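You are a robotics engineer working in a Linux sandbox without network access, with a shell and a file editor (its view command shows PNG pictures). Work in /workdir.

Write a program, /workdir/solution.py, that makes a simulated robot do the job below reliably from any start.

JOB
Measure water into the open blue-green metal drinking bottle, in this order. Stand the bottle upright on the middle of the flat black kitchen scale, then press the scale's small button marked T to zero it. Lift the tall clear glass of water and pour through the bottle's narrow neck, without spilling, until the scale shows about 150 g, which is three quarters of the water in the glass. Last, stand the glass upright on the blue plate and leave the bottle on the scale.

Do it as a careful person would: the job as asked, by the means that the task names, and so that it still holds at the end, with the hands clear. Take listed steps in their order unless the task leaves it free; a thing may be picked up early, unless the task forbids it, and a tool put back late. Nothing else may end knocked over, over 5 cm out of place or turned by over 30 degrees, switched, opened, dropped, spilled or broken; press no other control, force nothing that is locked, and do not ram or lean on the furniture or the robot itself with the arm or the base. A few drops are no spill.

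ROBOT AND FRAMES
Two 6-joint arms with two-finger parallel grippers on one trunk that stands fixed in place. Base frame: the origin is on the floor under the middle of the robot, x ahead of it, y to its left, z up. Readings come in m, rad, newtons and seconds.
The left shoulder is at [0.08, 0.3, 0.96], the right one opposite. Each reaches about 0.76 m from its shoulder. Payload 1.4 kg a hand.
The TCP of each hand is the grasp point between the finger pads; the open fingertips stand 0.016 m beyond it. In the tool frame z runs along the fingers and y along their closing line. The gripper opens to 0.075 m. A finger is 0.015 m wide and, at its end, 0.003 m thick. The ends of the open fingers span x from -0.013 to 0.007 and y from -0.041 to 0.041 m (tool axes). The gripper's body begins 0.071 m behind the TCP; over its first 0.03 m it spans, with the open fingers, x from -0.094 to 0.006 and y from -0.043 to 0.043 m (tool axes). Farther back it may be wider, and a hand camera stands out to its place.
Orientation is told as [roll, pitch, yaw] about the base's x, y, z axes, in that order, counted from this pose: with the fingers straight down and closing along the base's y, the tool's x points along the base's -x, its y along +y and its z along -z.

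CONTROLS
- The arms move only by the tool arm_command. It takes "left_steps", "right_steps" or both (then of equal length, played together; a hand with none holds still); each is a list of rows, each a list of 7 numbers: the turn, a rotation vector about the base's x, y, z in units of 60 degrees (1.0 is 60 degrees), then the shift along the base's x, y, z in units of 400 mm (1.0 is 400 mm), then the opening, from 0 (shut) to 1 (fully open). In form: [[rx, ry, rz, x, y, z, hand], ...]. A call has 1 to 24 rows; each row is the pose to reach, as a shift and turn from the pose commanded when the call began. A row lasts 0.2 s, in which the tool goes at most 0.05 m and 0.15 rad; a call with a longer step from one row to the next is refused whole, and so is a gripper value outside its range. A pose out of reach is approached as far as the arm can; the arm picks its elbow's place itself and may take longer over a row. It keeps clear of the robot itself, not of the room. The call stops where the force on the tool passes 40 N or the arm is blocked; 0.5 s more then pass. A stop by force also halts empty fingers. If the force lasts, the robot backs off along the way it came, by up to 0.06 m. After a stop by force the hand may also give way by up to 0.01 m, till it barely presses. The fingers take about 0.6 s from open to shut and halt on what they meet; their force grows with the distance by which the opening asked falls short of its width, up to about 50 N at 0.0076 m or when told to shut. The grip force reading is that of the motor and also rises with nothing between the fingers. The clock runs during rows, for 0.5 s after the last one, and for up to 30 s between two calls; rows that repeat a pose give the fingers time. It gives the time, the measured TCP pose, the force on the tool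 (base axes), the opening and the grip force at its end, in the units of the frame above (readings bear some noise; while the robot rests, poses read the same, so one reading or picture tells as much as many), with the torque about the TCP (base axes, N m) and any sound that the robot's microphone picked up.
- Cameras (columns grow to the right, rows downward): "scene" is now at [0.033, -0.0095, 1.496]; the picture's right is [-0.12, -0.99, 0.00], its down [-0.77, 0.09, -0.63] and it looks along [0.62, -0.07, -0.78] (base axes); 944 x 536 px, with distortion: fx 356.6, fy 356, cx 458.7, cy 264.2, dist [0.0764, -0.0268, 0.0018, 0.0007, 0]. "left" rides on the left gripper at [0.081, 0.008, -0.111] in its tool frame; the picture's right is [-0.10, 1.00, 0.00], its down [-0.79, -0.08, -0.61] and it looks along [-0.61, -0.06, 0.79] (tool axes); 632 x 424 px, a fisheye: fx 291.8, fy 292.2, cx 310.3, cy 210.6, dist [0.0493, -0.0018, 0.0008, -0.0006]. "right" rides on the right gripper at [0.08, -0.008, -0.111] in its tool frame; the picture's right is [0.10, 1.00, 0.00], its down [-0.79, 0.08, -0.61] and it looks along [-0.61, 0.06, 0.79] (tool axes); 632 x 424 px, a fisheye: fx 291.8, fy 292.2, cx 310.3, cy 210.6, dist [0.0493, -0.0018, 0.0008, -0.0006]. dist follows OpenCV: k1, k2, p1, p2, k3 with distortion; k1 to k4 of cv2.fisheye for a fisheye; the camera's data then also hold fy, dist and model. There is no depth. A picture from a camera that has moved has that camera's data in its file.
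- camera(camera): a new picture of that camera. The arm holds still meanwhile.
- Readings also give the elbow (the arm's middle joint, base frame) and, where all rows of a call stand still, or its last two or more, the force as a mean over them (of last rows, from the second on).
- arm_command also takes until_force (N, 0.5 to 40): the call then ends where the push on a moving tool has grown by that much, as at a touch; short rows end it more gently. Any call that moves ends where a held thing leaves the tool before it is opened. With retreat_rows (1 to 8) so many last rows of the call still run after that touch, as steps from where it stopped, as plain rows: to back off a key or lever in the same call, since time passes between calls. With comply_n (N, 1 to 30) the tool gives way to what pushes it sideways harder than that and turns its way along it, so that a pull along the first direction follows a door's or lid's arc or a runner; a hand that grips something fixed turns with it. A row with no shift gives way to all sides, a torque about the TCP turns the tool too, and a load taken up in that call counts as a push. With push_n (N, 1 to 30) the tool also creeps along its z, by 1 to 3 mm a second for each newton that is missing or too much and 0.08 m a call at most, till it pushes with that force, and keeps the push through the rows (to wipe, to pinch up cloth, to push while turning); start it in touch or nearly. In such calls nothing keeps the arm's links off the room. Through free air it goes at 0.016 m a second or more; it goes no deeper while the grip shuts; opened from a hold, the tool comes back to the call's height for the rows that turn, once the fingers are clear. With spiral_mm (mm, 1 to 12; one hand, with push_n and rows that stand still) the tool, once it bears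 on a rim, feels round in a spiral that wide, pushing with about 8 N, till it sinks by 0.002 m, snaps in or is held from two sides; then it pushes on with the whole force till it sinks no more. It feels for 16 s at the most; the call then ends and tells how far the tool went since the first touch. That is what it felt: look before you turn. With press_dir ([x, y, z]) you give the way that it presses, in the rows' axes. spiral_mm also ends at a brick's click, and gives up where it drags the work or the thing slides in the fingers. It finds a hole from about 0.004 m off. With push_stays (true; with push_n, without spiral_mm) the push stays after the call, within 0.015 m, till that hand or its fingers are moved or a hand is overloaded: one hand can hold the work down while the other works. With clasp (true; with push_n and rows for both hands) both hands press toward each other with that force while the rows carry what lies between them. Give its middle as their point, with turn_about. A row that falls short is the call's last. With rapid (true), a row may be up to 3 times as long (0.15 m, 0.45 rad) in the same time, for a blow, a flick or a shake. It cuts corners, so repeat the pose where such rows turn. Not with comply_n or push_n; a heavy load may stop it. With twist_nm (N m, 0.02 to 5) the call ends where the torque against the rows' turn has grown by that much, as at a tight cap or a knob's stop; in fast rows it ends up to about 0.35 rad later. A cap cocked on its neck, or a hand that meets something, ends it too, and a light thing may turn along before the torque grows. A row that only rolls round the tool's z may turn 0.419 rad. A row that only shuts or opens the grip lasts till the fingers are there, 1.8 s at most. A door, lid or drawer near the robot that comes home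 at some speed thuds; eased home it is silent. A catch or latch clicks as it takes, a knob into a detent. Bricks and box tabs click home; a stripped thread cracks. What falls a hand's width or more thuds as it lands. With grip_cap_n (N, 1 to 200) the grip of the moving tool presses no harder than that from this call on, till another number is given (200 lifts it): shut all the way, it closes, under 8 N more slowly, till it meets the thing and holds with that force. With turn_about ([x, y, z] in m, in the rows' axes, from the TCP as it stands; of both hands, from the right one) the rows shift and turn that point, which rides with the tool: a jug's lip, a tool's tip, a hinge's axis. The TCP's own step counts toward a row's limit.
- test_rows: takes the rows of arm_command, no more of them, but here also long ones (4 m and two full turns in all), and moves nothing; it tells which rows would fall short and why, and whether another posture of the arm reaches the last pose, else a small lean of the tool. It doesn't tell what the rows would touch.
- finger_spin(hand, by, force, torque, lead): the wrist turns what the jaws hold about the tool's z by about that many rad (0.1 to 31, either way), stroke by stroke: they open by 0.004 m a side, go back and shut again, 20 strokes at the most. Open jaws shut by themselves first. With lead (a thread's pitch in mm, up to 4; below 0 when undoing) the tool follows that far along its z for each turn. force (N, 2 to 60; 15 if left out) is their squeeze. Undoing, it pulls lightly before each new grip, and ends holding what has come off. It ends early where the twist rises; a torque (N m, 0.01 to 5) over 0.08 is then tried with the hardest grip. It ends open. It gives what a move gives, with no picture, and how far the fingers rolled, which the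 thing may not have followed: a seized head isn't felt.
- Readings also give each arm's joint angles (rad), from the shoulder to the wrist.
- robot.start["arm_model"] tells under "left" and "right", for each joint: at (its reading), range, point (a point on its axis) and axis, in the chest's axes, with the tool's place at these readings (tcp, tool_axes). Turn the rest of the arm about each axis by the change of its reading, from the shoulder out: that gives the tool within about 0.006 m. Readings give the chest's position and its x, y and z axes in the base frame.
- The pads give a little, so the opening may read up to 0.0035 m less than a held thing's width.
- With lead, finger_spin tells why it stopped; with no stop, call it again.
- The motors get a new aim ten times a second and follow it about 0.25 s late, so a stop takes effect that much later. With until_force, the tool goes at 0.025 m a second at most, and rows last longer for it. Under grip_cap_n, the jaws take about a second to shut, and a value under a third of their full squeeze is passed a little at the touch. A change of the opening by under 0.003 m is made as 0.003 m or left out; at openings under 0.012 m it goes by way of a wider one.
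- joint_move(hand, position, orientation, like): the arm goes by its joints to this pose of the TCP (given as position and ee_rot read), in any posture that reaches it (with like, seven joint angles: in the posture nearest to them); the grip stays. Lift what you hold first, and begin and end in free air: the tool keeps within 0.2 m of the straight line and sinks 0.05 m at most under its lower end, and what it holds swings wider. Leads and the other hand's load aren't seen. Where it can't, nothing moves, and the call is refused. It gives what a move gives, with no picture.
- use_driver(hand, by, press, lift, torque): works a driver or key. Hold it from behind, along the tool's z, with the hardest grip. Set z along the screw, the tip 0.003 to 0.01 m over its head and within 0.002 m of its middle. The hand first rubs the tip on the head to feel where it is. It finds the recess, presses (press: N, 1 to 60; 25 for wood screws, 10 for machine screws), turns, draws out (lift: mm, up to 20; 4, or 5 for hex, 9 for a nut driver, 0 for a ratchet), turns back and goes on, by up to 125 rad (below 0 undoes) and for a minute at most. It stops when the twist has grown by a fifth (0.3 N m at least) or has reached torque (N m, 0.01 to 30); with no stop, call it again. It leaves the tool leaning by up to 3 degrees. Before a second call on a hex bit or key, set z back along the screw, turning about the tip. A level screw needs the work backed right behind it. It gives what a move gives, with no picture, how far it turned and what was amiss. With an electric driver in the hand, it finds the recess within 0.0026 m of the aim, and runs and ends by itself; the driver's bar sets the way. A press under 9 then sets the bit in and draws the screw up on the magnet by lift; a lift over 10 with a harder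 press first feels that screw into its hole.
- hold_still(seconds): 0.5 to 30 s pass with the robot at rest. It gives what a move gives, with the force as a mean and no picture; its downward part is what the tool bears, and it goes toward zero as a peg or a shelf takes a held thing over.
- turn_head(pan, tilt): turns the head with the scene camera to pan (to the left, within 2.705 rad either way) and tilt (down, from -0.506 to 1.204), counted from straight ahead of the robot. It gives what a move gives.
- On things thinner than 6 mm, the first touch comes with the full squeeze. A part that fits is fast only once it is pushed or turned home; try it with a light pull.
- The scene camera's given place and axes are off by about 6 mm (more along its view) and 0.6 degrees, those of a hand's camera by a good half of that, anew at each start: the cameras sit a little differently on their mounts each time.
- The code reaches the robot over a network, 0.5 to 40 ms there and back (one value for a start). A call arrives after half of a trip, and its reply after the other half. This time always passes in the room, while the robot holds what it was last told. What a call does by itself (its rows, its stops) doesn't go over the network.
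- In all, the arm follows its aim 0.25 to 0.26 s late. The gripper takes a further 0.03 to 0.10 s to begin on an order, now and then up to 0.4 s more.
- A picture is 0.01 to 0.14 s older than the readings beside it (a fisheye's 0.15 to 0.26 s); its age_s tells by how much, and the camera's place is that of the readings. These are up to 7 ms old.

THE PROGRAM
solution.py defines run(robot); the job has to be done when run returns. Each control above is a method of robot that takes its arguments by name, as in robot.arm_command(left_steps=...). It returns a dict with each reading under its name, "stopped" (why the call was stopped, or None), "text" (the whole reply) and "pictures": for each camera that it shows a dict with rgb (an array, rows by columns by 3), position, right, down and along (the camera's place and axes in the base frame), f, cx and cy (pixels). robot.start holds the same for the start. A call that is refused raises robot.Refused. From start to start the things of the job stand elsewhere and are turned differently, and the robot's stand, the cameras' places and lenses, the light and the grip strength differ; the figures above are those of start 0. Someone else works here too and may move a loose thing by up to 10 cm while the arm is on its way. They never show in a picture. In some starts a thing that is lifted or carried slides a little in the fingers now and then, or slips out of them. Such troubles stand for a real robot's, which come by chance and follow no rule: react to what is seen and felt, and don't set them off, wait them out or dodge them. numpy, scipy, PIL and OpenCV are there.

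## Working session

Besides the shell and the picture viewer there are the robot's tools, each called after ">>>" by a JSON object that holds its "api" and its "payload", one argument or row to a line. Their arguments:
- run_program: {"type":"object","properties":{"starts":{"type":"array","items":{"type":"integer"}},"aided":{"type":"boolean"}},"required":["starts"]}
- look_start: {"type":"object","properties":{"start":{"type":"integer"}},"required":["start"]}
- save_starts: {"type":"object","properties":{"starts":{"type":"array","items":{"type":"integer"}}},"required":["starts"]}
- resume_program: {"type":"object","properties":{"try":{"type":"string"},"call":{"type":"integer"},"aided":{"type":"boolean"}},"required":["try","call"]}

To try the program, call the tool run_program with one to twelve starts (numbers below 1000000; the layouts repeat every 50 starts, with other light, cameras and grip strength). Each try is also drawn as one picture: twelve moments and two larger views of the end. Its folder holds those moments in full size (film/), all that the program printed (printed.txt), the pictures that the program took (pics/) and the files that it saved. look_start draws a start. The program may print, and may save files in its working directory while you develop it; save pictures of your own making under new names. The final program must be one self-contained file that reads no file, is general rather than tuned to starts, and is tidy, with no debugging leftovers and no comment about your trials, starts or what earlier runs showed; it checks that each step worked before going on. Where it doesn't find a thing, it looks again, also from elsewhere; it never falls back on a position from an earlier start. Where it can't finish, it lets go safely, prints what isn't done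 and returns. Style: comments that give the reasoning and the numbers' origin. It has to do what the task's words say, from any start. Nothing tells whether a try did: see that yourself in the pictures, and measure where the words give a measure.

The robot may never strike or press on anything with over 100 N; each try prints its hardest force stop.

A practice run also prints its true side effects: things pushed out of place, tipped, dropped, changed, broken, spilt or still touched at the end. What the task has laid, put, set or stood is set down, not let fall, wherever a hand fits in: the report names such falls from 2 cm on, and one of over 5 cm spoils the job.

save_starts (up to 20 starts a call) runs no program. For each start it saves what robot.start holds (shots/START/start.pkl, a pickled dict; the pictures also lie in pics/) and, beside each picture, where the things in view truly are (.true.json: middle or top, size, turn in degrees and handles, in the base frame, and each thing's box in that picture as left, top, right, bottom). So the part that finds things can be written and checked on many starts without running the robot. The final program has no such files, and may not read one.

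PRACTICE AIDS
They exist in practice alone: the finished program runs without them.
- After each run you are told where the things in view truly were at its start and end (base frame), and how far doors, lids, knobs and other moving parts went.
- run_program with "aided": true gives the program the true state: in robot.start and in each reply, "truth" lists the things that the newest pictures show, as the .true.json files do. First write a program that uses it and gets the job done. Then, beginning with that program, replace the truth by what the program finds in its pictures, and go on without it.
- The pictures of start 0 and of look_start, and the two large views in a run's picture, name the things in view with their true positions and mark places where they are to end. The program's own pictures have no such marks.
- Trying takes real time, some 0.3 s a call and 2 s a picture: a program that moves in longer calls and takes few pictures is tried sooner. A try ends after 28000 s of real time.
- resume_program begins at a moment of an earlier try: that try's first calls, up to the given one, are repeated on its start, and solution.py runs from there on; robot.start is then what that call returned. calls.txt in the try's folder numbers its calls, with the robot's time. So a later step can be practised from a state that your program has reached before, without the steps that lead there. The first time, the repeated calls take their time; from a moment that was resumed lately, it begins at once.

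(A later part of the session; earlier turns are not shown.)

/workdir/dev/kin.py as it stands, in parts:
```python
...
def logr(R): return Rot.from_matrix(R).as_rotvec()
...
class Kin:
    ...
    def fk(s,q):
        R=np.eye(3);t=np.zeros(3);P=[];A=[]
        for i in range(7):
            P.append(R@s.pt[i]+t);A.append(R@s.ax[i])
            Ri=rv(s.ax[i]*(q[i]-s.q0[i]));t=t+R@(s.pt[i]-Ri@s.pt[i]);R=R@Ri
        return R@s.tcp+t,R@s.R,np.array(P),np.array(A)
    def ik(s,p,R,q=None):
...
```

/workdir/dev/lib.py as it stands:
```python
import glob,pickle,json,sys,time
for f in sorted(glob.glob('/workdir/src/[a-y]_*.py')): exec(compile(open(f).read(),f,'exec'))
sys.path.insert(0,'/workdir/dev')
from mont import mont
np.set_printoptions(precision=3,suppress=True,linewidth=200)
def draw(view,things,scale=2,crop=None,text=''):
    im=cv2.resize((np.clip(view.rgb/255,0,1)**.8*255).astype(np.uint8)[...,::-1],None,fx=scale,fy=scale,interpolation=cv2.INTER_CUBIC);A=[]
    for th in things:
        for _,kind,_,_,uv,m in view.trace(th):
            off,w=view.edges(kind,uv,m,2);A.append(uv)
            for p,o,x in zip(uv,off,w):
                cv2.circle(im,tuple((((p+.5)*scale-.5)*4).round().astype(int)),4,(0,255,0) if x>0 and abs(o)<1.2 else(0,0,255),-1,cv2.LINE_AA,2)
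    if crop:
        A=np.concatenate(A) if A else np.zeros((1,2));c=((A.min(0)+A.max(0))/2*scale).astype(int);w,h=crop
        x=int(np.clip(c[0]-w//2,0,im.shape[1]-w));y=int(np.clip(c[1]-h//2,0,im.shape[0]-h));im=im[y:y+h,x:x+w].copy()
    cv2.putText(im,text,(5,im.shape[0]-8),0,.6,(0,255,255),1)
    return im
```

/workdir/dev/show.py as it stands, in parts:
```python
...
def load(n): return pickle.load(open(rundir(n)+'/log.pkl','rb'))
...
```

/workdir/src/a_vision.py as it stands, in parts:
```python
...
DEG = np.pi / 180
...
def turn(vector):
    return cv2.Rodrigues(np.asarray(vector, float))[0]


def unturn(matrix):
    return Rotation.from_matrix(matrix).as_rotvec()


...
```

```bash
cd /workdir && cat > dev/lag.py <<'E'
import sys;sys.path.insert(0,'/workdir/dev')
from show import *
from kin import Kin
def track(L,side):
    st=L['calls'][0][2];K=Kin(st['arm_model'][side],np.array(st['chest position']))
    cp=np.array([.4,.3 if side=='left' else -.3,.9]);cR=np.diag([-1.,1,-1]);out=[]
    for k,(n,kw,r) in enumerate(L['calls']):
        if side+'_steps' not in kw: continue
        rows=np.array(kw[side+'_steps']);row=rows[-1];stopped=r['stopped']
        if stopped:
            i=int(stopped.split('row ')[1].split()[0]);row=rows[i-1]
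        cp=cp+row[3:6]*.4;cR=turn(row[:3]*60*DEG)@cR
        p=np.array(r[side+'_position']);R=Rotation.from_euler('xyz',r[side+'_ee_rot']).as_matrix()@np.diag([-1,1,-1]);q=np.array(r[side+'_joint angles'])
        fp,fR,_,_=K.fk(q)
        qc,e,m=K.ik(cp,cR,q)
        out.append(dict(k=k,cp=cp.copy(),cR=cR.copy(),p=p,R=R,q=q,qc=qc,e=e,m=m,row=row,stopped=stopped,fke=fp-p,text=r['text'],F=np.array(r[side+'_contact_force']),M=np.array(r[side+'_moment']),n=len(rows),clock=r['clock']))
        if stopped: cp,cR=p.copy(),R.copy()
    return K,out
if __name__=='__main__':
    L=load(sys.argv[1]);K,O=track(L,sys.argv[2])
    for o in O:
        if int(sys.argv[3])<=o['k']<int(sys.argv[4]):
            print(o['k'],'n',o['n'],'d',np.round(o['row'][3:6]*400).astype(int),'lag',np.round((o['cp']-o['p'])*1000).astype(int),np.round(unturn(o['cR']@o['R'].T)/DEG,1),'dq',np.round((o['qc']-o['q'])[[0,1,3,4,5,6]]*1000).astype(int),'q',np.round(o['q'][[1,3,4]],2),'e',round(o['e']*1000),'F',np.round(o['F']).astype(int),'B' if o['stopped'] else '')
E
python3 dev/lag.py 11s0 right 0 205; python3 - <<'E'
import sys;sys.path.insert(0,'/workdir/dev')
from show import *
L=load('11s0');print(L['calls'][138][2]['text']);print(L['calls'][137][2]['text']); print(L['calls'][0][2]['arm_model']['right'])
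E
```

```text
5 n 10 d [-149    0  175] lag [-18   2  43] [ 0.2 -0.3  0.2] dq [   6  -18 -177    5   -3    2] q [-0.05  1.66  1.53] e 71 F [ 1  1 -2] 
6 n 12 d [-14 -73  35] lag [-18   2  39] [0.2 0.2 0.3] dq [ -40   25 -189  168  -34  -28] q [-0.78  2.12  0.96] e 0 F [1 2 1] 
7 n 4 d [ -5 -25   9] lag [-17   3  39] [0.4 0.  0.1] dq [-110   39 -186  159 -103  -42] q [-1.02  2.32  0.71] e 0 F [0 0 4] 
113 n 11 d [175 191 -32] lag [-16   4  42] [-0.3  0.   0.8] dq [  30 -108 -123  233   16   -4] q [-0.47  2.58 -0.4 ] e 0 F [-3 -2  0] 
116 n 5 d [43 10  8] lag [-16   5  42] [-0.4  0.2  0.6] dq [  28 -117 -103  224   18   -4] q [-0.27  2.47 -0.53] e 0 F [-3 -1 -2] 
119 n 4 d [ 34   9 -10] lag [-15   4  43] [-0.2 -0.1  0.3] dq [  27 -122  -83  202   23   -2] q [-0.11  2.38 -0.6 ] e 0 F [-4  0 -1] 
121 n 4 d [35  8 -6] lag [-15   4  42] [-0.  -0.1  0.4] dq [  22 -121  -61  181   14    1] q [ 0.04  2.26 -0.64] e 0 F [-4 -1  0] 
123 n 5 d [42 10 -9] lag [-15   5  42] [0.  0.  0.1] dq [  23 -116  -45  161   19    2] q [ 0.21  2.11 -0.66] e 0 F [-8 -2  0] 
125 n 1 d [ 1 -2 -1] lag [-14   4  42] [-0.  -0.1  0.2] dq [  18 -117  -44  159   15    1] q [ 0.22  2.11 -0.66] e 0 F [-4  0  0] 
126 n 5 d [0 0 0] lag [-15   4  41] [ 0.1 -0.1  0.1] dq [  20 -118  -41  159   17    3] q [ 0.22  2.11 -0.66] e 0 F [-3 -1  0] 
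128 n 2 d [ 0 -1 20] lag [-17   3  59] [ 0.5 -1.7  0.1] dq [  18 -137  -61  167   16    3] q [ 0.21  2.07 -0.58] e 0 F [ 4  1 -4] 
129 n 2 d [-1 -1 20] lag [-15   3  78] [ 1.2 -4.6  0.2] dq [  19 -142  -82  141   15    2] q [ 0.19  2.06 -0.52] e 0 F [ 2  1 -5] 
130 n 2 d [ 1  0 20] lag [-11   5  96] [ 2.1 -8.   0.2] dq [  18 -143  -98   98   14    2] q [ 0.18  2.05 -0.49] e 0 F [ 0  0 -8] 
131 n 2 d [ 3  1 20] lag [-11   4 108] [  2.6 -10.2   0.1] dq [  17 -144 -104   63   15   -1] q [ 0.18  2.03 -0.49] e 0 F [ 0  0 -6] 
132 n 2 d [ 1  0 17] lag [-13   4 111] [  2.7 -11.1   0.1] dq [  18 -140 -106   48   15   -2] q [ 0.17  2.02 -0.52] e 0 F [ 1 -1 -8] 
134 n 8 d [63 50  2] lag [-13   7  98] [ 2.5 -8.7  0.8] dq [  17 -108  -92   40    3    3] q [ 0.42  1.68 -0.47] e 0 F [-10  -4  -7] 
135 n 7 d [ 49  42 -12] lag [-15   7  98] [ 2.2 -8.5  0.7] dq [  18 -105  -77   30    6   -3] q [ 0.68  1.3  -0.32] e 0 F [-15  -4  -7] 
137 n 8 d [ 2 -7 51] lag [-17   4 101] [ 1.8 -9.1  0.1] dq [  16  -76 -127   46   14  -15] q [ 0.67  1.12 -0.12] e 0 F [-10  -3  -8] 
138 n 6 d [-1 -7 34] lag [-14   5 155] [  3.  -18.3   0.1] dq [  23  -79 -195  -39   24  -38] q [0.69 1.04 0.08] e 0 F [ 2  0 -2] B
139 n 12 d [-4 13 42] lag [-6  0 26] [ 2.7 -2.7  2.2] dq [-11 -41  20 -43 -56  26] q [ 0.69  1.05 -0.02] e 0 F [-5 -2 -8] 
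140 n 4 d [-6  0 26] lag [-5 -4 85] [  4.8 -11.8   2.9] dq [ -23  -94   22 -153  -76   16] q [0.71 1.07 0.04] e 0 F [ 1  0 -3] B
141 n 8 d [-62 -51  -4] lag [-2 -2 22] [ 1.5 -2.7 -0.6] dq [ -3 -36  10 -31   4  14] q [ 0.41  1.67 -0.3 ] e 0 F [ 7  2 -4] 
142 n 8 d [-53 -45  19] lag [-5 -3 18] [ 2.3 -2.6 -0.5] dq [ -5 -40  24 -37   5  29] q [ 0.16  2.02 -0.53] e 0 F [ 4  1 -6] 
143 n 1 d [-4 -1 -6] lag [-4 -3 19] [ 2.5 -2.6 -0.2] dq [ -6 -37  18 -37  -4  32] q [ 0.16  2.06 -0.56] e 0 F [10  1 -4] 
144 n 1 d [ 1  1 -6] lag [-4 -1 13] [ 2.4 -2.4  0. ] dq [ -6 -25  24 -50 -10  30] q [ 0.16  2.06 -0.58] e 0 F [ 3  1 -3] 
145 n 1 d [ 1  1 -6] lag [-2  0  8] [ 2.2 -1.7  0.4] dq [ -6 -14  21 -44 -13  30] q [ 0.16  2.08 -0.6 ] e 0 F [-2  1 -3] 
146 n 1 d [ 0  0 -6] lag [-2 -1  5] [ 2.1 -1.4  0.3] dq [ -8  -7  19 -43 -13  30] q [ 0.16  2.09 -0.62] e 0 F [ 2  1 -1] 
147 n 1 d [ 2  1 -6] lag [ 0 -1  6] [ 1.8 -1.1  0.1] dq [ -9  -7   8 -28 -13  26] q [ 0.18  2.09 -0.63] e 0 F [ 0 -1 -5] 
148 n 1 d [ 1 -1 -6] lag [-1 -1  5] [ 1.5 -1.1  0. ] dq [ -6  -5  12 -29  -9  21] q [ 0.19  2.09 -0.63] e 0 F [-5  0 -3] 
149 n 1 d [ 0  0 -6] lag [ 0 -1  2] [ 1.5 -1.  -0.1] dq [ -3  -1  15 -38  -4  21] q [ 0.19  2.1  -0.65] e 0 F [2 1 0] 
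150 n 1 d [ 0  0 -6] lag [-1  0 -4] [ 1.3  0.2 -0.1] dq [ -2   4  15 -24  -1  22] q [ 0.2   2.11 -0.68] e 0 F [-3  0 -1] 
151 n 1 d [ 0  0 -6] lag [ -1  -1 -10] [ 1.   1.3 -0.2] dq [-5 12 13 -8 -3 23] q [ 0.2   2.11 -0.68] e 0 F [ 1  1 -1] 
152 n 1 d [ 0  0 -6] lag [ -1  -2 -16] [ 0.9  1.9 -0.2] dq [-5 19 18 -9 -5 23] q [ 0.2   2.12 -0.7 ] e 0 F [-2 -2  0] 
153 n 1 d [ 0  0 -6] lag [ -3  -1 -22] [ 0.7  2.8 -0.1] dq [-5 23 23 -1 -5 23] q [ 0.21  2.13 -0.74] e 0 F [ 0 -1  1] 
154 n 5 d [0 0 0] lag [ -5  -2 -37] [-0.1  6.3 -0.1] dq [-4 23 23 60 -3 23] q [ 0.21  2.13 -0.8 ] e 0 F [-1  0  0] 
155 n 5 d [-48 -12  10] lag [ -9  -2 -42] [-0.4  7.6 -0. ] dq [-5 13 36 79 -4 23] q [ 0.03  2.3  -0.8 ] e 0 F [5 2 0] 
156 n 5 d [-48 -12   6] lag [ -9  -3 -47] [-0.6  8.7  0.1] dq [ -8  13  37  99 -10  25] q [-0.19  2.45 -0.75] e 0 F [4 2 0] 
157 n 3 d [-25  -6  -1] lag [ -9  -3 -48] [-0.6  8.6  0.4] dq [-10  20  41  89 -19  22] q [-0.31  2.51 -0.66] e 0 F [3 2 1] 
158 n 12 d [-218 -201   16] lag [ -8  -1 -42] [ 4.6  6.2 -0.4] dq [-49  25  69  45 -33 -26] q [-1.04  2.32  0.7 ] e 0 F [-1 -2 -4] 
172 n 11 d [193 200 -26] lag [ -4   1 -40] [-0.4  7.1  0.2] dq [-2 47 24 51 -9 24] q [-0.44  2.54 -0.43] e 0 F [-3 -2 -2] 
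175 n 5 d [46  9 -8] lag [ -3  -1 -40] [-0.2  7.2  0.1] dq [-10  52  14  57 -14  25] q [-0.22  2.42 -0.53] e 0 F [-3  0  0] 
178 n 5 d [ 41   7 -10] lag [ -3  -2 -42] [ 0.1  7.3 -0.5] dq [-6 50  7 65 -4 30] q [-0.03  2.3  -0.6 ] e 0 F [-3  0  0] 
180 n 4 d [34  8 -9] lag [ -3  -1 -42] [ 0.1  7.3 -0.4] dq [-3 52  2 71  0 33] q [ 0.11  2.19 -0.63] e 0 F [-5 -1  1] 
182 n 5 d [41 11 -9] lag [ -3  -1 -44] [-0.1  7.8 -0.2] dq [-3 50 -6 90 -4 31] q [ 0.28  2.02 -0.64] e 0 F [-5 -2  0] 
184 n 1 d [ 1  2 -1] lag [ -5   0 -48] [-0.3  8.2  0.1] dq [-2 51  0 90 -9 27] q [ 0.28  2.   -0.63] e 0 F [-4 -1  0] 
185 n 1 d [-2  1 -3] lag [ -7   1 -51] [-0.5  8.6  0.3] dq [ -2  51   6  94 -11  25] q [ 0.28  2.   -0.63] e 0 F [-2 -1  2] 
186 n 1 d [-1  0 -3] lag [ -8   1 -52] [-0.6  8.8  0.4] dq [  0  52   9  92 -11  24] q [ 0.28  2.01 -0.63] e 0 F [-1  0  3] 
187 n 5 d [0 0 0] lag [ -7   1 -52] [-0.6  8.8  0.4] dq [ -2  52   9  90 -11  24] q [ 0.28  2.01 -0.62] e 0 F [ 0 -1  2] 
189 n 2 d [ 0  0 20] lag [ -8   1 -34] [-0.4  7.4  0.4] dq [  0  21  -7 113 -13  23] q [ 0.28  1.98 -0.57] e 0 F [ 0  0 -6] 
190 n 2 d [ 0  0 20] lag [ -5   2 -15] [0.4 4.3 0.4] dq [ -1   6 -11  75 -12  22] q [ 0.26  1.96 -0.49] e 0 F [ 1  0 -6] 
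191 n 2 d [ 2  1 20] lag [-2  2  4] [1.4 0.7 0.3] dq [ -1 -12  -8  26 -11  25] q [ 0.26  1.94 -0.45] e 0 F [ 2 -1 -4] 
192 n 2 d [ 2  0 19] lag [ 0  3 22] [ 2.2 -2.5  0.1] dq [  2 -24  -8 -20  -5  26] q [ 0.26  1.94 -0.45] e 0 F [ -1   0 -10] 
193 n 2 d [ 2  1 19] lag [-1  2 28] [ 2.5 -3.5  0. ] dq [  0 -35  -5 -31  -5  27] q [ 0.26  1.93 -0.48] e 0 F [ 4  0 -8] 
195 n 8 d [59 53  8] lag [-3  2 13] [ 1.2 -1.1  0.7] dq [  2 -19  -3  -3 -13  13] q [ 0.5   1.57 -0.43] e 0 F [-12  -3  -8] 
196 n 5 d [ 33  32 -10] lag [-3  4 13] [ 0.1 -1.4  0.7] dq [  5 -18  -3  -2  -7  -6] q [ 0.68  1.29 -0.3 ] e 0 F [-8 -2 -7] 
198 n 8 d [ 3 -8 52] lag [-6  0 16] [-0.7 -2.5 -1.2] dq [ 14 -41  36 -27  39 -22] q [ 0.68  1.1  -0.1 ] e 0 F [-16  -4 -10] 
199 n 6 d [-2 -8 33] lag [-10  -1  25] [-0.2 -3.5 -3.1] dq [ 23 -65  58 -48  77 -14] q [ 0.67  1.02 -0.03] e 0 F [-8 -4 -9] 
200 n 2 d [-4 -1  9] lag [-9 -1 82] [  2.2 -12.7  -3.1] dq [  26 -111   62 -172   82  -20] q [0.7  1.03 0.08] e 0 F [ 2  0 -2] B
201 n 12 d [-5 11 44] lag [ 0  2 72] [  4.8 -10.3   2.6] dq [ -14  -72   13 -142  -65   17] q [0.72 1.06 0.08] e 0 F [ 1  0 -2] B
202 n 8 d [-60 -53   4] lag [-2 -4 22] [ 1.5 -2.7 -0.4] dq [ -6 -40  16 -29  -1  12] q [ 0.42  1.68 -0.32] e 0 F [ 7  1 -5] 
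203 n 6 d [-37 -34  25] lag [-7 -4 21] [ 2.  -2.7 -0. ] dq [ -8 -49  28 -35  -8  24] q [ 0.24  1.93 -0.52] e 0 F [ 6  2 -3] 
204 n 1 d [-5  0 -6] lag [-6 -3 21] [ 2.  -2.9  0.5] dq [-11 -46  27 -37 -22  22] q [ 0.23  1.97 -0.56] e 0 F [ 5  2 -3] 
clock: 159.5
left_position: [0.558, 0.0665, 1.0933]
left_ee_rot: [-1.332, -0.028, 0.66]
left_contact_force: [-0.3, 0.3, 0.5]
left_moment: [-0.04, 0.0, 0.0]
left_opening: 0.0
left_grip_force: 38.9
left_joint angles: [0.182, 0.398, 0.0, 1.599, -0.11, 0.873, 1.335]
left_elbow: [0.18, 0.2779, 1.2033]
right_position: [0.6933, -0.1011, 1.0851]
right_ee_rot: [-0.957, -1.154, 1.494]
right_contact_force: [1.7, -0.1, -2.5]
right_moment: [0.09, -0.11, 0.01]
right_opening: 0.0619
right_grip_force: 50.0
right_joint angles: [0.276, 0.691, 0.0, 1.045, 0.075, 1.358, -0.4]
right_elbow: [0.2412, -0.2491, 1.163]
right joints allow a turn about the tool's z of: [2.443, -1.571]
chest position: [0.0001, -0.0001, 0.96]
chest axes: [[1.0, 0.0, -0.0001], [0.0, 1.0, 0.0], [0.0001, 0.0, 1.0]]
head pan, tilt: [0.0, 0.799]
stops so far: 1
stopped in row 6 (right hand): the arm was blocked; the commanded pose is now the measured one
clock: 157.3
left_position: [0.5581, 0.0664, 1.0929]
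left_ee_rot: [-1.33, -0.028, 0.66]
left_contact_force: [-2.5, 0.1, -0.3]
left_moment: [-0.02, 0.03, 0.06]
left_opening: 0.0
left_grip_force: 38.5
left_joint angles: [0.182, 0.398, 0.0, 1.599, -0.11, 0.873, 1.335]
left_elbow: [0.18, 0.2779, 1.2033]
right_position: [0.6966, -0.0923, 1.1064]
right_ee_rot: [-1.173, -1.319, 1.711]
right_contact_force: [-10.5, -2.6, -8.0]
right_moment: [0.09, -0.07, 0.0]
right_opening: 0.0619
right_grip_force: 50.4
right_joint angles: [0.269, 0.672, 0.0, 1.115, -0.117, 1.314, -0.258]
right_elbow: [0.238, -0.2509, 1.1668]
right joints allow a turn about the tool's z of: [2.269, -1.745]
chest position: [0.0001, -0.0001, 0.96]
chest axes: [[1.0, 0.0, -0.0001], [0.0, 1.0, 0.0], [0.0001, 0.0, 1.0]]
head pan, tilt: [0.0, 0.799]
{'at': [-0.00506, 0.46496, 0.0, 1.627, 1.04231, 1.57464, -0.00454], 'range': [[-2.58309, 3.01942], [-1.53589, 2.05949], [0.0, 0.0], [0.03491, 3.05433], [-1.53589, 1.53589], [0.03491, 3.10669], [-2.05949, 2.05949]], 'point': [[0.06, -0.3, -0.0409], [0.08, -0.3001, 0.0], [0.08, -0.3001, 0.0], [0.1984, -0.3007, 0.236], [0.4407, -0.3019, 0.166], [0.4808, -0.3022, 0.0923], [0.4415, -0.3021, 0.0567]], 'axis': [[0.0, 0.0, 1.0], [0.0051, 1.0, 0.0], [0.0, 0.0, 0.0], [0.0051, 1.0, 0.0], [0.0051, 1.0, 0.0], [-1.0, 0.0051, -0.0073], [0.0073, -0.0039, -1.0]], 'slides': [False, False, False, False, False, False, False], 'tcp': [0.3985, -0.3026, -0.0746], 'tool_axes': [[-1.0, 0.0007, -0.0073], [0.0007, 1.0, -0.0039], [0.0073, -0.0039, -1.0]]}
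```

```bash
cd /workdir && python3 - <<'E'
import sys;sys.path.insert(0,'/workdir/dev')
from show import *
L=load('11s2');print(L['calls'][5][2]['text'][-400:]); print(L['calls'][1][2]['text'][-300:]); print(L['calls'][5][2].keys())
for run in ('11s0','11s2'):
    L=load(run);import collections
    c=collections.Counter()
    for k,(n,kw,r) in enumerate(L['calls']):
        for l in r.get('text','').splitlines():
            if not l.startswith(('left','right','clock','chest','head')): c[l[:150]]+=1
    print(run,c)
E
python3 dev/lag.py 11s2 right 0 205
```

```text
 1.58, -0.312]
right_elbow: [0.066, -0.3021, 1.2239]
right hand out of reach, approached as far as the arm can: row 7 (row 7: joint 4 at its end (1 is at the shoulder); short by 0.018 m and 0.0 rad)
right joints allow a turn about the tool's z of: [1.571, -0.698]
chest position: [-0.0001, 0.0001, 0.9601]
chest axes: [[1.0, 0.0, 0.0], [0.0, 1.0, 0.0], [0.0, 0.0, 1.0]]
head pan, tilt: [-0.202, 0.85]
oint angles: [-0.269, 0.127, 0.0, 2.079, 0.932, 1.578, -0.281]
right_elbow: [0.112, -0.314, 1.2219]
left joints allow a turn about the tool's z of: [1.222, -0.698]
chest position: [-0.0001, 0.0001, 0.9601]
chest axes: [[1.0, 0.0, 0.0], [0.0, 1.0, 0.0], [0.0, 0.0, 1.0]]
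head pan, tilt: [-0.202, 0.85]
dict_keys(['stopped', 'text', 'clock', 'left_position', 'left_ee_rot', 'left_contact_force', 'left_moment', 'left_opening', 'left_grip_force', 'left_joint angles', 'left_elbow', 'right_position', 'right_ee_rot', 'right_contact_force', 'right_moment', 'right_opening', 'right_grip_force', 'right_joint angles', 'right_elbow', 'right hand out of reach, approached as far as the arm can', "right joints allow a turn about the tool's z of", 'chest position', 'chest axes', 'head pan, tilt', 'truth', 'pictures', 'wall'])
11s0 Counter({'taken': 134, 'stops so far: 6': 51, 'stops so far: 2': 47, 'stops so far: 9': 47, 'stops so far: 4': 46, 'stops so far: 8': 45, 'stops so far: 12': 44, 'stops so far: 11': 32, 'stops so far: 14': 32, 'stops so far: 16': 17, 'stopped in row 2 (right hand): the arm was blocked; the commanded pose is now the measured one': 10, 'stops so far: 10': 3, 'stops so far: 13': 3, 'stops so far: 15': 3, 'stops so far: 1': 2, 'stopped in row 12 (right hand): the arm was blocked; the commanded pose is now the measured one': 2, 'heard: click': 1, 'stopped in row 6 (right hand): the arm was blocked; the commanded pose is now the measured one': 1, 'stopped in row 4 (right hand): the arm was blocked; the commanded pose is now the measured one': 1, 'stops so far: 3': 1, 'stops so far: 5': 1, 'stops so far: 7': 1, 'stopped in row 8 (right hand): the arm was blocked; the commanded pose is now the measured one': 1, 'stopped in row 3 (right hand): the arm was blocked; the commanded pose is now the measured one': 1})
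11s2 Counter({'taken': 65, 'heard: click': 1})
5 n 8 d [-42   0 176] lag [102  77  45] [ 0.3 -0.7 -0.5] dq [ 305  445 -768    7   -9  312] q [-0.05  1.68  1.53] e 118 F [ 1  1 -2] 
6 n 12 d [ -4 -17  36] lag [103  77  39] [ 1.  -0.4 -0.2] dq [ 578  390 -331   -5  418  414] q [-0.76  2.1   0.96] e 0 F [0 1 2] 
7 n 5 d [-1 -6  7] lag [102  78  39] [ 1.  -0.8  0.3] dq [ 715  424 -267  -79  627  351] q [-1.01  2.32  0.7 ] e 0 F [0 0 3] 
85 n 8 d [ 60 115 -40] lag [103  79  36] [0.6 0.4 0.5] dq [ 354  679 -293 -374  343   58] q [-1.21  2.76  0.14] e 0 F [-1  2  3] 
88 n 3 d [10  6 -7] lag [104  78  38] [0.1 0.5 0.4] dq [ 272  674 -341 -315  259   48] q [-1.13  2.77  0.09] e 0 F [-2 -2  1] 
91 n 4 d [39  4 -6] lag [103  79  43] [ 0.5 -0.1  0.4] dq [ 238  582 -424 -152  227   47] q [-0.86  2.77 -0.17] e 0 F [-1  0  0] 
93 n 4 d [36  3  0] lag [104  79  46] [ 0.8 -0.8  0.5] dq [ 211  498 -473  -33  198   43] q [-0.64  2.73 -0.36] e 0 F [-4 -1 -3] 
95 n 5 d [43  4 -5] lag [105  80  45] [ 0.8 -0.8  0.6] dq [ 193  425 -517   85  180   37] q [-0.4   2.65 -0.54] e 0 F [-4  1  0] 
97 n 5 d [0 0 0] lag [105  79  44] [ 0.9 -0.5  0.3] dq [ 193  425 -517   88  183   40] q [-0.4   2.65 -0.54] e 0 F [-2  0  1] 
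99 n 2 d [ 0  0 20] lag [106  79  62] [ 1.2 -3.3  0.3] dq [ 190  418 -530   58  182   38] q [-0.42  2.6  -0.43] e 0 F [ 0 -1 -8] 
100 n 2 d [ 1  0 20] lag [111  79  81] [ 1.4 -6.8  0.5] dq [ 191  422 -541    2  180   28] q [-0.44  2.58 -0.36] e 0 F [ 1 -2 -8] 
101 n 2 d [ 4  0 20] lag [111  78  89] [ 1.7 -8.9  0.4] dq [ 184  419 -533  -42  176   18] q [-0.44  2.55 -0.35] e 0 F [ 2  0 -3] 
102 n 2 d [ 1 -1 15] lag [111  78  97] [  1.9 -10.7   0.4] dq [ 187  419 -530  -78  179    7] q [-0.44  2.55 -0.36] e 0 F [ 0  2 -8] 
104 n 8 d [48 26  2] lag [111  79  93] [ 1.3 -9.6  0.8] dq [ 188  372 -580   36  175   10] q [-0.22  2.41 -0.47] e 0 F [-5  0 -6] 
105 n 8 d [47 26  1] lag [110  77  88] [ 0.6 -8.8  0.9] dq [ 167  352 -646  137  150    5] q [ 0.02  2.19 -0.51] e 0 F [-5  1 -5] 
106 n 8 d [44 23 -3] lag [107  77  80] [ 0.2 -7.2  1.4] dq [ 148  396 -800  276  123    5] q [ 0.26  1.9  -0.44] e 0 F [-6  1 -6] 
107 n 5 d [ 16  10 -10] lag [108  80  77] [ 0.3 -6.9  1.6] dq [ 145  482 -983  363  114   25] q [ 0.36  1.73 -0.27] e 0 F [-7  1 -6] 
109 n 8 d [ 5 -1 46] lag [104  82  94] [ 0.3 -8.9  1.4] dq [  146   727 -1483   568   123    38] q [0.36 1.52 0.07] e 16 F [ 4  0 -8] 
110 n 6 d [-2  2 42] lag [102  81 100] [ 0.2 -9.7  1.1] dq [ 143  416 -800  159  133   38] q [0.33 1.41 0.21] e 27 F [-2 -1 -9] 
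112 n 8 d [ 8 28 15] lag [109  81  88] [ 0.2 -8.7  1. ] dq [ 117  449 -800  174  107   13] q [0.34 1.26 0.37] e 51 F [-11  -2 -12] 
113 n 6 d [11 20 -2] lag [109  80  91] [ 0.6 -9.   0.4] dq [  98  422 -752  149   96    2] q [0.39 1.19 0.42] e 63 F [-7 -2 -9] 
114 n 2 d [-2 -1  3] lag [107  79  94] [ 1.6 -9.7  0.4] dq [  93  420 -752  134   90   10] q [0.39 1.19 0.42] e 60 F [ 0 -1 -4] 
116 n 8 d [ 9 42 18] lag [108  79  93] [ 1.4 -8.6  0.2] dq [  62  454 -800  142   63  -20] q [0.49 1.   0.51] e 87 F [ -8  -4 -11] 
117 n 2 d [-1  2 -1] lag [107  80  91] [ 1.8 -8.5 -0.4] dq [  62  451 -800  157   69  -13] q [0.51 0.95 0.55] e 90 F [ -7  -4 -10] 
118 n 1 d [-1  1 -1] lag [105  79  90] [ 2.2 -8.3 -0.3] dq [  59  451 -800  156   64   -8] q [0.51 0.96 0.54] e 88 F [-5 -2 -8] 
120 n 2 d [ 1 -2  2] lag [107  78  92] [ 1.5 -8.5  0.1] dq [  57  448 -800  161   61  -22] q [0.52 0.94 0.57] e 91 F [-13  -5 -14] 
122 n 3 d [1 0 4] lag [106  79  92] [ 1.3 -8.4 -0.1] dq [  58  448 -800  167   64  -24] q [0.52 0.92 0.58] e 93 F [-4 -2 -8] 
124 n 2 d [0 1 1] lag [106  78  92] [ 1.2 -8.5 -0.4] dq [  55  449 -800  167   68  -26] q [0.53 0.91 0.59] e 94 F [-1  1 -5] 
126 n 2 d [0 0 2] lag [106  78  93] [ 1.5 -8.6 -0.2] dq [  53  448 -800  164   61  -27] q [0.53 0.9  0.59] e 94 F [-10  -5 -12] 
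128 n 1 d [-1  1  2] lag [106  78  92] [ 1.6 -8.6 -0.4] dq [  52  451 -800  163   63  -27] q [0.53 0.9  0.59] e 94 F [ 2  2 -3] 
130 n 2 d [0 0 1] lag [104  76  89] [ 1.4 -8.2 -0.8] dq [  51  452 -800  169   68  -27] q [0.53 0.9  0.58] e 93 F [ 4  1 -1] 
132 n 2 d [-2 -1 -2] lag [102  76  91] [ 1.5 -8.4 -0.7] dq [  50  447 -800  170   63  -31] q [0.53 0.91 0.58] e 92 F [ 4  2 -1] 
134 n 2 d [-2  0  3] lag [101  74  95] [ 2.  -8.1 -0.5] dq [  43  438 -800  174   52  -28] q [0.53 0.93 0.56] e 91 F [-4 -2 -7] 
136 n 1 d [-2 -2  5] lag [99 74 97] [ 1.7 -8.1 -0.7] dq [  44  434 -800  180   58  -30] q [0.52 0.94 0.56] e 91 F [-2 -1 -8] 
143 n 2 d [-3 -1  3] lag [97 74 94] [ 1.5 -7.5 -0.6] dq [  46  436 -800  191   56  -30] q [0.52 0.94 0.56] e 91 F [ 2  0 -6] 
148 n 2 d [-2  2 -1] lag [97 75 89] [ 1.3 -7.1 -0.8] dq [  46  444 -800  191   63  -29] q [0.51 0.94 0.57] e 90 F [ 6  2 -2] 
153 n 1 d [ 0  1 -5] lag [99 76 85] [ 1.4 -6.8 -0.7] dq [  44  452 -800  186   55  -27] q [0.5  0.95 0.56] e 89 F [12  6  4] 
158 n 15 d [  2  -5 -20] lag [103  75  83] [ 2.1 -6.4 -0.3] dq [  52  451 -800  190   52    4] q [0.5  0.95 0.58] e 88 F [ 2  1 -2] 
159 n 3 d [ 4 -2 -2] lag [103  76  86] [ 1.9 -6.8  0.1] dq [  59  447 -800  180   57    4] q [0.5  0.97 0.55] e 85 F [4 2 0] 
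160 n 14 d [-18 -75 -15] lag [103  78  82] [ 1.2 -6.6  0.8] dq [ 120  445 -800  199  103   41] q [0.32 1.29 0.37] e 44 F [ 6  1 -1] 
161 n 3 d [ 3  1 -3] lag [107  79  69] [ 0.3 -5.1  0.9] dq [ 123  463 -800  206  109   39] q [0.33 1.24 0.4 ] e 51 F [-6 -2 -7] 
162 n 15 d [ -4  -2 -29] lag [103  78  69] [ 0.8 -5.   0.8] dq [ 135  532 -998  338  117   48] q [0.34 1.43 0.09] e 25 F [-4 -1 -5] 
163 n 3 d [-3 -2 -4] lag [103  78  63] [ 0.8 -4.   1.1] dq [  137   729 -1393   551   120    49] q [0.33 1.46 0.03] e 22 F [2 0 0] 
166 n 8 d [ 36 -18 -18] lag [107  81  67] [ 0.7 -5.2  0.6] dq [  137   747 -1442   581   125    33] q [ 0.37  1.48 -0.04] e 22 F [ 4 -1  0] 
167 n 8 d [ 37 -16 -16] lag [108  80  77] [ 1.4 -6.1  0.3] dq [  124   703 -1403   572   115    31] q [ 0.46  1.45 -0.12] e 31 F [-6  0 -5] 
168 n 8 d [ 36 -16  -8] lag [108  80  81] [ 1.6 -6.8  0.3] dq [ 110  400 -800  259  101   20] q [ 0.58  1.35 -0.18] e 44 F [-8 -1 -4] 
169 n 3 d [10 -4  1] lag [107  80  83] [ 1.7 -7.2  0.5] dq [ 107  390 -800  264   94   13] q [ 0.62  1.33 -0.24] e 48 F [-12  -2  -6] 
172 n 1 d [-1  0 -6] lag [104  79  75] [ 1.7 -6.1  0.7] dq [ 106  393 -800  281   91   15] q [ 0.62  1.35 -0.29] e 42 F [ 2  0 -1] 
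173 n 1 d [-3 -1 -6] lag [105  79  82] [ 1.8 -6.4  0.6] dq [ 105  384 -800  280   90   17] q [ 0.62  1.38 -0.29] e 39 F [ 2  0 -5] 
174 n 1 d [ 0 -1 -6] lag [105  77  79] [ 1.9 -6.5  0.4] dq [ 103  388 -800  273   90   17] q [ 0.62  1.39 -0.3 ] e 36 F [4 0 1] 
175 n 1 d [ 1 -2 -6] lag [106  78  75] [ 1.8 -6.4  0.4] dq [ 104  393 -800  265   92   17] q [ 0.62  1.4  -0.32] e 34 F [ 2  1 -2] 
176 n 1 d [ 1  1 -6] lag [106  78  73] [ 1.8 -6.   0.4] dq [ 104  395 -800  265   91   17] q [ 0.62  1.42 -0.34] e 32 F [-1  0 -2] 
177 n 1 d [ 0  0 -6] lag [107  78  73] [ 1.8 -6.   0.4] dq [ 105  463 -960  379   95   20] q [ 0.62  1.43 -0.35] e 34 F [2 1 0] 
178 n 1 d [ 1  0 -6] lag [109  78  73] [ 1.8 -6.1  0.5] dq [  105   620 -1285   548    95    20] q [ 0.63  1.44 -0.38] e 37 F [-1  0 -1] 
179 n 1 d [ 1  0 -6] lag [109  78  73] [ 1.8 -6.2  0.6] dq [  104   681 -1415   616    92    19] q [ 0.64  1.45 -0.39] e 33 F [1 0 0] 
180 n 1 d [ 0  0 -6] lag [108  78  68] [ 1.6 -5.3  0.6] dq [  104   685 -1424   637    91    18] q [ 0.65  1.46 -0.42] e 31 F [0 1 2] 
181 n 1 d [-1  0 -6] lag [107  78  62] [ 1.4 -4.   0.6] dq [  104   689 -1433   665    90    18] q [ 0.65  1.47 -0.44] e 30 F [-8  0 -2] 
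182 n 1 d [ 0  0 -6] lag [106  78  56] [ 1.3 -3.7  0.7] dq [  102   695 -1433   667    90    18] q [ 0.65  1.47 -0.45] e 28 F [0 0 1] 
183 n 1 d [ 0  0 -6] lag [106  78  50] [ 1.2 -2.8  0.7] dq [  104   705 -1447   685    90    18] q [ 0.65  1.48 -0.48] e 26 F [0 0 2] 
184 n 5 d [0 0 0] lag [104  78  41] [ 0.9 -0.6  0.7] dq [  102   704 -1445   723    90    18] q [ 0.65  1.48 -0.52] e 26 F [-1  0  2] 
185 n 5 d [-49  -3  10] lag [100  77  47] [ 1.  -0.7  0.5] dq [ 114  462 -962  487  102   19] q [ 0.48  1.74 -0.6 ] e 0 F [ 5  1 -1] 
186 n 5 d [-48  -3  13] lag [100  78  46] [ 1.  -0.7  0.4] dq [ 124  385 -754  359  116   20] q [ 0.3   1.94 -0.62] e 0 F [5 0 0] 
187 n 3 d [-27  -1   6] lag [100  78  44] [ 1.  -0.5  0.3] dq [ 132  373 -693  310  126   21] q [ 0.19  2.05 -0.63] e 0 F [6 1 0] 
188 n 12 d [-276 -116   22] lag [101  78  41] [ 1.  -0.5  0.1] dq [ 363  488 -365  -65  328  169] q [-0.87  2.36  0.45] e 0 F [ 2  2 -4] 
189 n 3 d [-57 -27   2] lag [99 77 42] [0.7 0.  0.3] dq [ 541  478 -321  -37  471  276] q [-1.    2.31  0.67] e 0 F [ 1  2 -2] 
```

```bash
cd /workdir && python3 - <<'E'
import sys;sys.path.insert(0,'/workdir/dev')
from lag import *
L=load('11s0');C=L['calls']
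K,O=track(L,'right');O={o['k']:o for o in O}
for k,(n,kw,r) in enumerate(C):
    if r.get('stopped'):
        o=O[k];prev=O[max(j for j in O if j<k)]
        print(k,len(kw['right_steps']),round(r['clock']-C[k-1][2]['clock']-.2*len(kw['right_steps']),2),r['stopped'][11:17],'d',np.round(o['row'][3:6]*400),np.round(o['row'][:3]*60,1),'moved',np.round((o['p']-prev['p'])*1000),'p',o['p'])
print([round(C[k][2]['clock']-C[k-1][2]['clock']-.2*len(C[k][1]['right_steps']),2) for k in range(113,138) if 'right_steps' in C[k][1]])
E
sed -n 136,142p runs/011_start0/calls.txt
```

```text
138 6 1.0 row 6  d [-1. -7. 34.] [-7.8 -5.4 -2.9] moved [ -3.  -9. -21.] p [ 0.693 -0.101  1.085]
140 4 1.0 row 4  d [-6.  0. 26.] [ 3.2 -2.9  3.3] moved [ -7.   4. -32.] p [ 0.689 -0.084  1.068]
200 2 1.0 row 2  d [-4. -1.  9.] [ 0.6 -1.  -2.6] moved [ -5.  -1. -48.] p [ 0.695 -0.099  1.085]
201 12 1.0 row 12 d [-5. 11. 44.] [20.3  0.6 -2.1] moved [ -5.   9. -28.] p [ 0.689 -0.089  1.056]
260 2 1.0 row 2  d [-3. -0.  4.] [ 0.6 -0.9 -2.2] moved [ -6.   1. -54.] p [ 0.694 -0.099  1.081]
261 12 1.0 row 12 d [-3. 11. 44.] [20.2  0.1 -2.1] moved [ -4.   9. -26.] p [ 0.69  -0.09   1.056]
326 2 1.0 row 2  d [-0. -2.  0.] [ 0.7 -0.1 -2.3] moved [ -2.  -2. -48.] p [ 0.706 -0.053  1.111]
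327 8 1.0 row 8  d [ -5. -35.  40.] [13.1 -2.6 -1.1] moved [ -3. -28. -39.] p [ 0.703 -0.082  1.072]
383 2 1.1 row 2  d [ 2.  1. 19.] [ 0.8 -3.3  0. ] moved [-1.  0. -3.] p [ 0.619 -0.157  1.033]
441 2 1.1 row 2  d [ 2.  1. 19.] [ 1.  -3.3  0. ] moved [-1.  1. -4.] p [ 0.626 -0.155  1.032]
444 2 1.0 row 2  d [ 1.  1. 20.] [ 0.8 -3.   0.2] moved [-2.  1. -8.] p [ 0.627 -0.155  1.031]
487 2 1.2 row 2  d [ 2. -0. 20.] [ 0.8 -3.4  0. ] moved [-1.  0. -2.] p [ 0.619 -0.155  1.032]
542 2 1.1 row 2  d [ 3. -0. 19.] [ 0.8 -3.3 -0.3] moved [ 0. -1. -3.] p [ 0.63 -0.15  1.03]
545 2 1.1 row 2  d [ 0.  0. 18.] [ 0.7 -2.5 -0.1] moved [-2. -0. -9.] p [ 0.63  -0.151  1.03 ]
588 2 1.2 row 2  d [ 3.  1. 20.] [ 0.7 -3.3 -0.1] moved [-0. -0. -2.] p [ 0.621 -0.151  1.031]
591 3 1.0 row 3  d [ 3.  1. 25.] [ 1.2 -4.1 -0. ] moved [1. 1. 0.] p [ 0.623 -0.151  1.034]
136 155.1 s camera
137 157.3 s arm_command
138 159.5 s arm_command
139 162.4 s arm_command
140 164.2 s arm_command
141 166.3 s arm_command
142 168.4 s arm_commandTraceback (most recent call last):
  File "<stdin>", line 9, in <module>
KeyError: 'clock'
```

```bash
cd /workdir && cat > dev/sysid.py <<'E'
import sys;sys.path.insert(0,'/workdir/dev')
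from lag import *
from scipy.optimize import least_squares
JJ=[0,1,3,4,5,6]
def data(run,side,a,b,loaded,skip=()):
    L=load(run);K,O=track(L,side);D=[]
    for o,pr in zip(O[1:],O):
        if a<=o['k']<b and o['k'] not in skip and not o['stopped']:
            p,R,P,A=K.fk(o['q']);J=np.vstack([np.cross(A,p-P).T,A.T])[:,JJ]
            m=any(x<=o['k']<=y for x,y in loaded)
            D.append(dict(o=o,J=J,dq=(o['q']-pr['q'])[JJ],m=m,K=K,P=P,A=A,p=p))
    return D
def lagq(d,off):
    o=d['o'];K=d['K'];qc,e,_=K.ik(o['cp']-off[:3]+o['fke'],turn(-off[3:])@o['cR']@o['R'].T@K.fk(o['q'])[1],o['q']);return (qc-o['q'])[JJ]
def ident(D,verbose=False):
    off=np.median([np.r_[d['o']['cp']-d['o']['p'],unturn(d['o']['cR']@d['o']['R'].T)] for d in D if not d['m']],0)
    for it in range(3):
        rows=[];y=[];meta=[]
        for d in D:
            lq=lagq(d,off);Ji=np.linalg.inv(d['J'])
            for j in range(6):
                if abs(d['dq'][j])>0.012 and np.linalg.cond(d['J'])<200:
                    r=np.zeros(6+6*3);r[:6]=Ji[j];r[6+j]=np.sign(d['dq'][j]);lever=d['J'][2,j]
                    r[12+j]=lever if j in(1,2,3) else 0;r[18+j]=lever*d['m'];rows.append(r);y.append(lq[j]);meta.append((d['o']['k'],j))
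        A=np.array(rows);y=np.array(y);w=np.ones(len(y))
        for _ in range(10):
            x=np.linalg.solve(A.T@(A*w[:,None])+1e-5*np.eye(24),A.T@(w*y));w=1/(1+((y-A@x)/.005)**2)
        off=off+x[:6]
    res=y-A@x
    print('off',off*1000,'\n fric',x[6:12]*1000,'\n bias',x[12:18],'\n load',x[18:24],'\n med res',[round(np.median(np.abs([r for r,m in zip(res,meta) if m[1]==j]))*1000,1) for j in range(6)])
    if verbose:
        for d in D: print(d['o']['k'],int(d['m']),'dq',np.round(d['dq']*1000).astype(int),'s',np.round((lagq(d,off)-d['J'][2]*(x[12:18]+x[18:24]*d['m']))*1000).astype(int))
    return off,x
if __name__=='__main__':
    ident(data('11s2','right',6,200,[(101,179)],(99,100,180,181,182,183,184)),True)
    ident(data('11s0','right',6,138,[(131,138)],(128,129,130)))
    ident(data('11s0','right',141,200,[(141,148),(192,200)],(149,150,151,152,153,154,189,190,191)))
E
python3 dev/sysid.py
```

```text
off [103.815  76.386  50.749   0.315 -25.508  -0.393] 
 fric [ 3.737 10.724 11.557 -2.172  7.752  9.602] 
 bias [ 0.    -0.005 -0.033  0.007  0.     0.   ] 
 load [0.    0.047 0.053 0.329 0.699 0.229] 
 med res [np.float64(2.3), np.float64(3.6), np.float64(4.5), np.float64(4.0), np.float64(4.6), np.float64(4.4)]
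6 0 dq [-175 -712  427 -569  -79  167] s [ -3  -1  24 -11  -4   5]
7 0 dq [ -52 -243  213 -255    0  110] s [-18 -16  23  -2 -24  -3]
85 0 dq [ 567 -201  447 -560   42   40] s [ 3  1 15  0 -6 10]
88 0 dq [113  79   9 -59 139 -26] s [ 1 11  4  4 -8  5]
91 0 dq [ -10  265    0 -255   -8  -17] s [ 3  9 -8  8 -6 11]
93 0 dq [  -5  227  -42 -192    3    1] s [  1   6  -9  -1 -10  14]
95 0 dq [ -18  239  -79 -175  -26    0] s [  3  16 -11  -8  -9  14]
97 0 dq [ 0  0  0 -3 -3 -3] s [  2  16 -13  -2  -6  16]
101 1 dq [  6   0 -30  11   3  -2] s [ -7 -10 -10 -11 -18  13]
102 1 dq [ -6  -8  -1 -16  -5   0] s [ -5 -13  -8 -41 -16  13]
104 1 dq [ -78  227 -143 -110 -312    4] s [ -1   0 -13 -30 -12  16]
105 1 dq [ -33  240 -220  -35 -269   -9] s [ -6   6 -12 -27 -16   9]
106 1 dq [ -16  236 -290   63 -241  -61] s [ -5  10 -15  -3 -19   1]
107 1 dq [  -2  100 -173  176  -94 -107] s [  0  13 -15  -4  -8   2]
109 1 dq [  25   -2 -208  341   66 -286] s [  7 -21 -11  -4   9  -2]
110 1 dq [  35  -32 -110  139   91 -124] s [  5 -26 -13  -2   9  -8]
112 1 dq [ 104   11 -143  163  155 -222] s [  7   9 -22  -1  11 -17]
113 1 dq [  82   57  -78   48  154 -122] s [  7   2 -14  -8  14 -15]
114 1 dq [14 -1  0 -1 45 16] s [  4 -16  14 -38   6  -4]
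116 1 dq [ 121   96 -192   90  168 -188] s [  5   8 -26   2   5 -14]
117 1 dq [ 17  21 -44  37  54   0] s [ 10   2 -11 -10  15  -4]
118 1 dq [  7   0   5 -10  19  12] s [  8 -10  14 -23   9   3]
120 1 dq [  2   7 -19  29   9 -25] s [  6  -2  -7  -9   4 -13]
122 1 dq [  5   7 -19  12  21 -61] s [  8   4 -18   0   9 -14]
124 1 dq [ 12   5 -12  13  28 -29] s [  8   4 -20  -1  13 -14]
126 1 dq [  7   2  -2   1  33 -28] s [  8   1 -15  -7   7 -12]
128 1 dq [  7  -2  -2  -1  14 -27] s [  8  -1  -8 -13   9 -10]
130 1 dq [  7   2  -1  -9  17 -29] s [  9  -7   8 -14  16  -9]
132 1 dq [  7   0  12  -2  32 -26] s [ 10 -16  16 -19  14  -9]
134 1 dq [ 13  -2  21 -22  31 -32] s [  5 -21   5  -2   2  -6]
136 1 dq [  1  -5   3  -2   5 -22] s [  7 -22  -2   9   8  -8]
143 1 dq [  2  -7  -2   3  14 -35] s [ 10 -24   1  18   8  -5]
148 1 dq [  7  -7   0   7   7 -30] s [ 12 -23  14  12  15  -5]
153 1 dq [  5  -9  14  -2  18 -14] s [ 11 -13  12   8   9  -1]
158 1 dq [ -68   -4   -1   11 -199  384] s [  0 -14  12  11  -5  11]
159 1 dq [-33  -1  22 -26 -95   7] s [ -1 -13   9  10  -7   4]
160 1 dq [-241 -180  316 -183 -350  330] s [ -1 -10   3  15  -3   8]
161 1 dq [-19  14 -50  38 -79 -30] s [ 0 16 -5 28  4 -3]
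162 1 dq [ -75    5  197 -319 -181  464] s [-3  3 13  8  2 12]
163 1 dq [-21  -2  23 -56 -60  79] s [-4 12 13 12 -6 13]
166 1 dq [ 17  39  21 -75 248  58] s [ 5 19  9  3  6 11]
167 1 dq [ 37  91 -27 -74 271  34] s [ 3 15 -4 10  1 19]
168 1 dq [  38  116 -103  -57  268   44] s [ 3 14 -2  5 -5 19]
169 1 dq [  9  39 -17 -61  77  37] s [ 2 10  1  1 -9 17]
172 1 dq [ -2   0  19 -51  -9   5] s [  0   6  24   2 -14  20]
173 1 dq [-1 -2 26  2 -7  2] s [ -2   0  12  14 -15  21]
174 1 dq [  1   2  14 -19   0   0] s [ -4   4  20   0 -13  22]
175 1 dq [ -3   0  16 -20  -1   0] s [ -3  10  23  -6 -12  22]
176 1 dq [  0   5  10 -19   1   0] s [ -3  13  19   1 -12  22]
177 1 dq [ 0  2 14 -9  0  0] s [ -3  18  14   1 -12  22]
178 1 dq [  0   7  14 -22   0   0] s [ -3  22   5   4 -15  21]
179 1 dq [  0  10   7 -16   0   0] s [ -3  24   4   1 -16  21]
185 0 dq [   1 -171  257  -84    2    0] s [ -2 -12   1   6 -12  17]
186 0 dq [   6 -188  207  -23    4    0] s [  0 -11   5   3  -8  18]
187 0 dq [   3 -105  107   -2    5    0] s [ 1 -8  6  1 -5 19]
188 0 dq [ -199 -1063   309  1076   208   105] s [ -2 -11   8  11  -9  14]
189 0 dq [-183 -129  -47  225  -60  -17] s [-24 -13   2  25 -30  -9]
off [-16.239   1.234  41.485  -3.352  -9.086   0.777] 
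 fric [ 2.72  -0.273  6.985 10.17  -2.641 -1.308] 
 bias [ 0.    -0.007  0.018 -0.129  0.     0.   ] 
 load [0.    0.052 0.058 0.511 0.39  0.796] 
 med res [np.float64(1.6), np.float64(1.3), np.float64(1.5), np.float64(1.4), np.float64(3.1), np.float64(1.7)]
off [ -2.736  -1.957 -19.379   8.072  10.693   0.324] 
 fric [ 4.296 18.278 14.34  13.963  6.481 17.052] 
 bias [ 0.    -0.016  0.067 -0.619  0.     0.   ] 
 load [ 0.     0.078  0.046  0.451 -0.792  0.585] 
 med res [np.float64(3.5), np.float64(3.5), np.float64(1.8), np.float64(6.2), np.float64(1.8), np.float64(3.5)]
```

```bash
cd /workdir && cat > solution.py <<'E'
import sys,pickle,numpy as np
sys.path.insert(0,'/workdir/dev')
from kin import *
np.set_printoptions(precision=1,suppress=True,linewidth=200)
def run(robot):
    st=robot.start if 'arm_model' in robot.start else pickle.load(open('/workdir/shots/0/start.pkl','rb'))
    K={h:Kin(st['arm_model'][h],np.array(st['chest position'])) for h in('left','right')}
    r=robot.start;JJ=[0,1,3,4,5,6]
    held=r['right_opening']<.07
    jaws={'left':0. if held else 1.,'right':0. if held else 1.}
    def jm(dq,n=5):
        nonlocal r
        kw={};q0={h:np.array(r[h+'_joint angles']) for h in K}
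        for h in K:
            p,R,_,_=K[h].fk(qc[h]);rows=[]
            for s in (1-np.cos(np.pi*np.arange(1,n+1)/n))/2:
                p1,R1,_,_=K[h].fk(qc[h]+s*dq);rows.append([*map(float,logr(R1@R.T)/np.radians(60)),*map(float,(p1-p)/.4),jaws[h]])
            kw[h+'_steps']=rows;qc[h]=qc[h]+dq
        r=robot.arm_command(**kw)
        print(*[(((dq-(np.array(r[h+'_joint angles'])-q0[h]))*np.sign(dq))[JJ]*1000).round().astype(int) for h in K],(r['stopped'] or '')[10:50])
    def hyst():
        for h in K: qc[h]=np.array(r[h+'_joint angles'])
        if held: qc['right']+=np.array([0,-.045,0,-.04,-.11,0,0])
        d=np.array([-.04,.06,0,-.06,-.06,.06,.06])
        for s in (1,-1,1,-1): jm(s*d)
    qc={}
    hyst()
    if not held:
        for i in range(2):
            r=robot.arm_command(**{h+'_steps':[[0,-.7*k/12,0,.28*k/12,0,.25*k/12,1.] for k in range(1,13)] for h in K})
        print(r['right_position'],r['right_joint angles']);hyst()
E
cp solution.py dev/exp_fric.py
```

```text
(no output)
```

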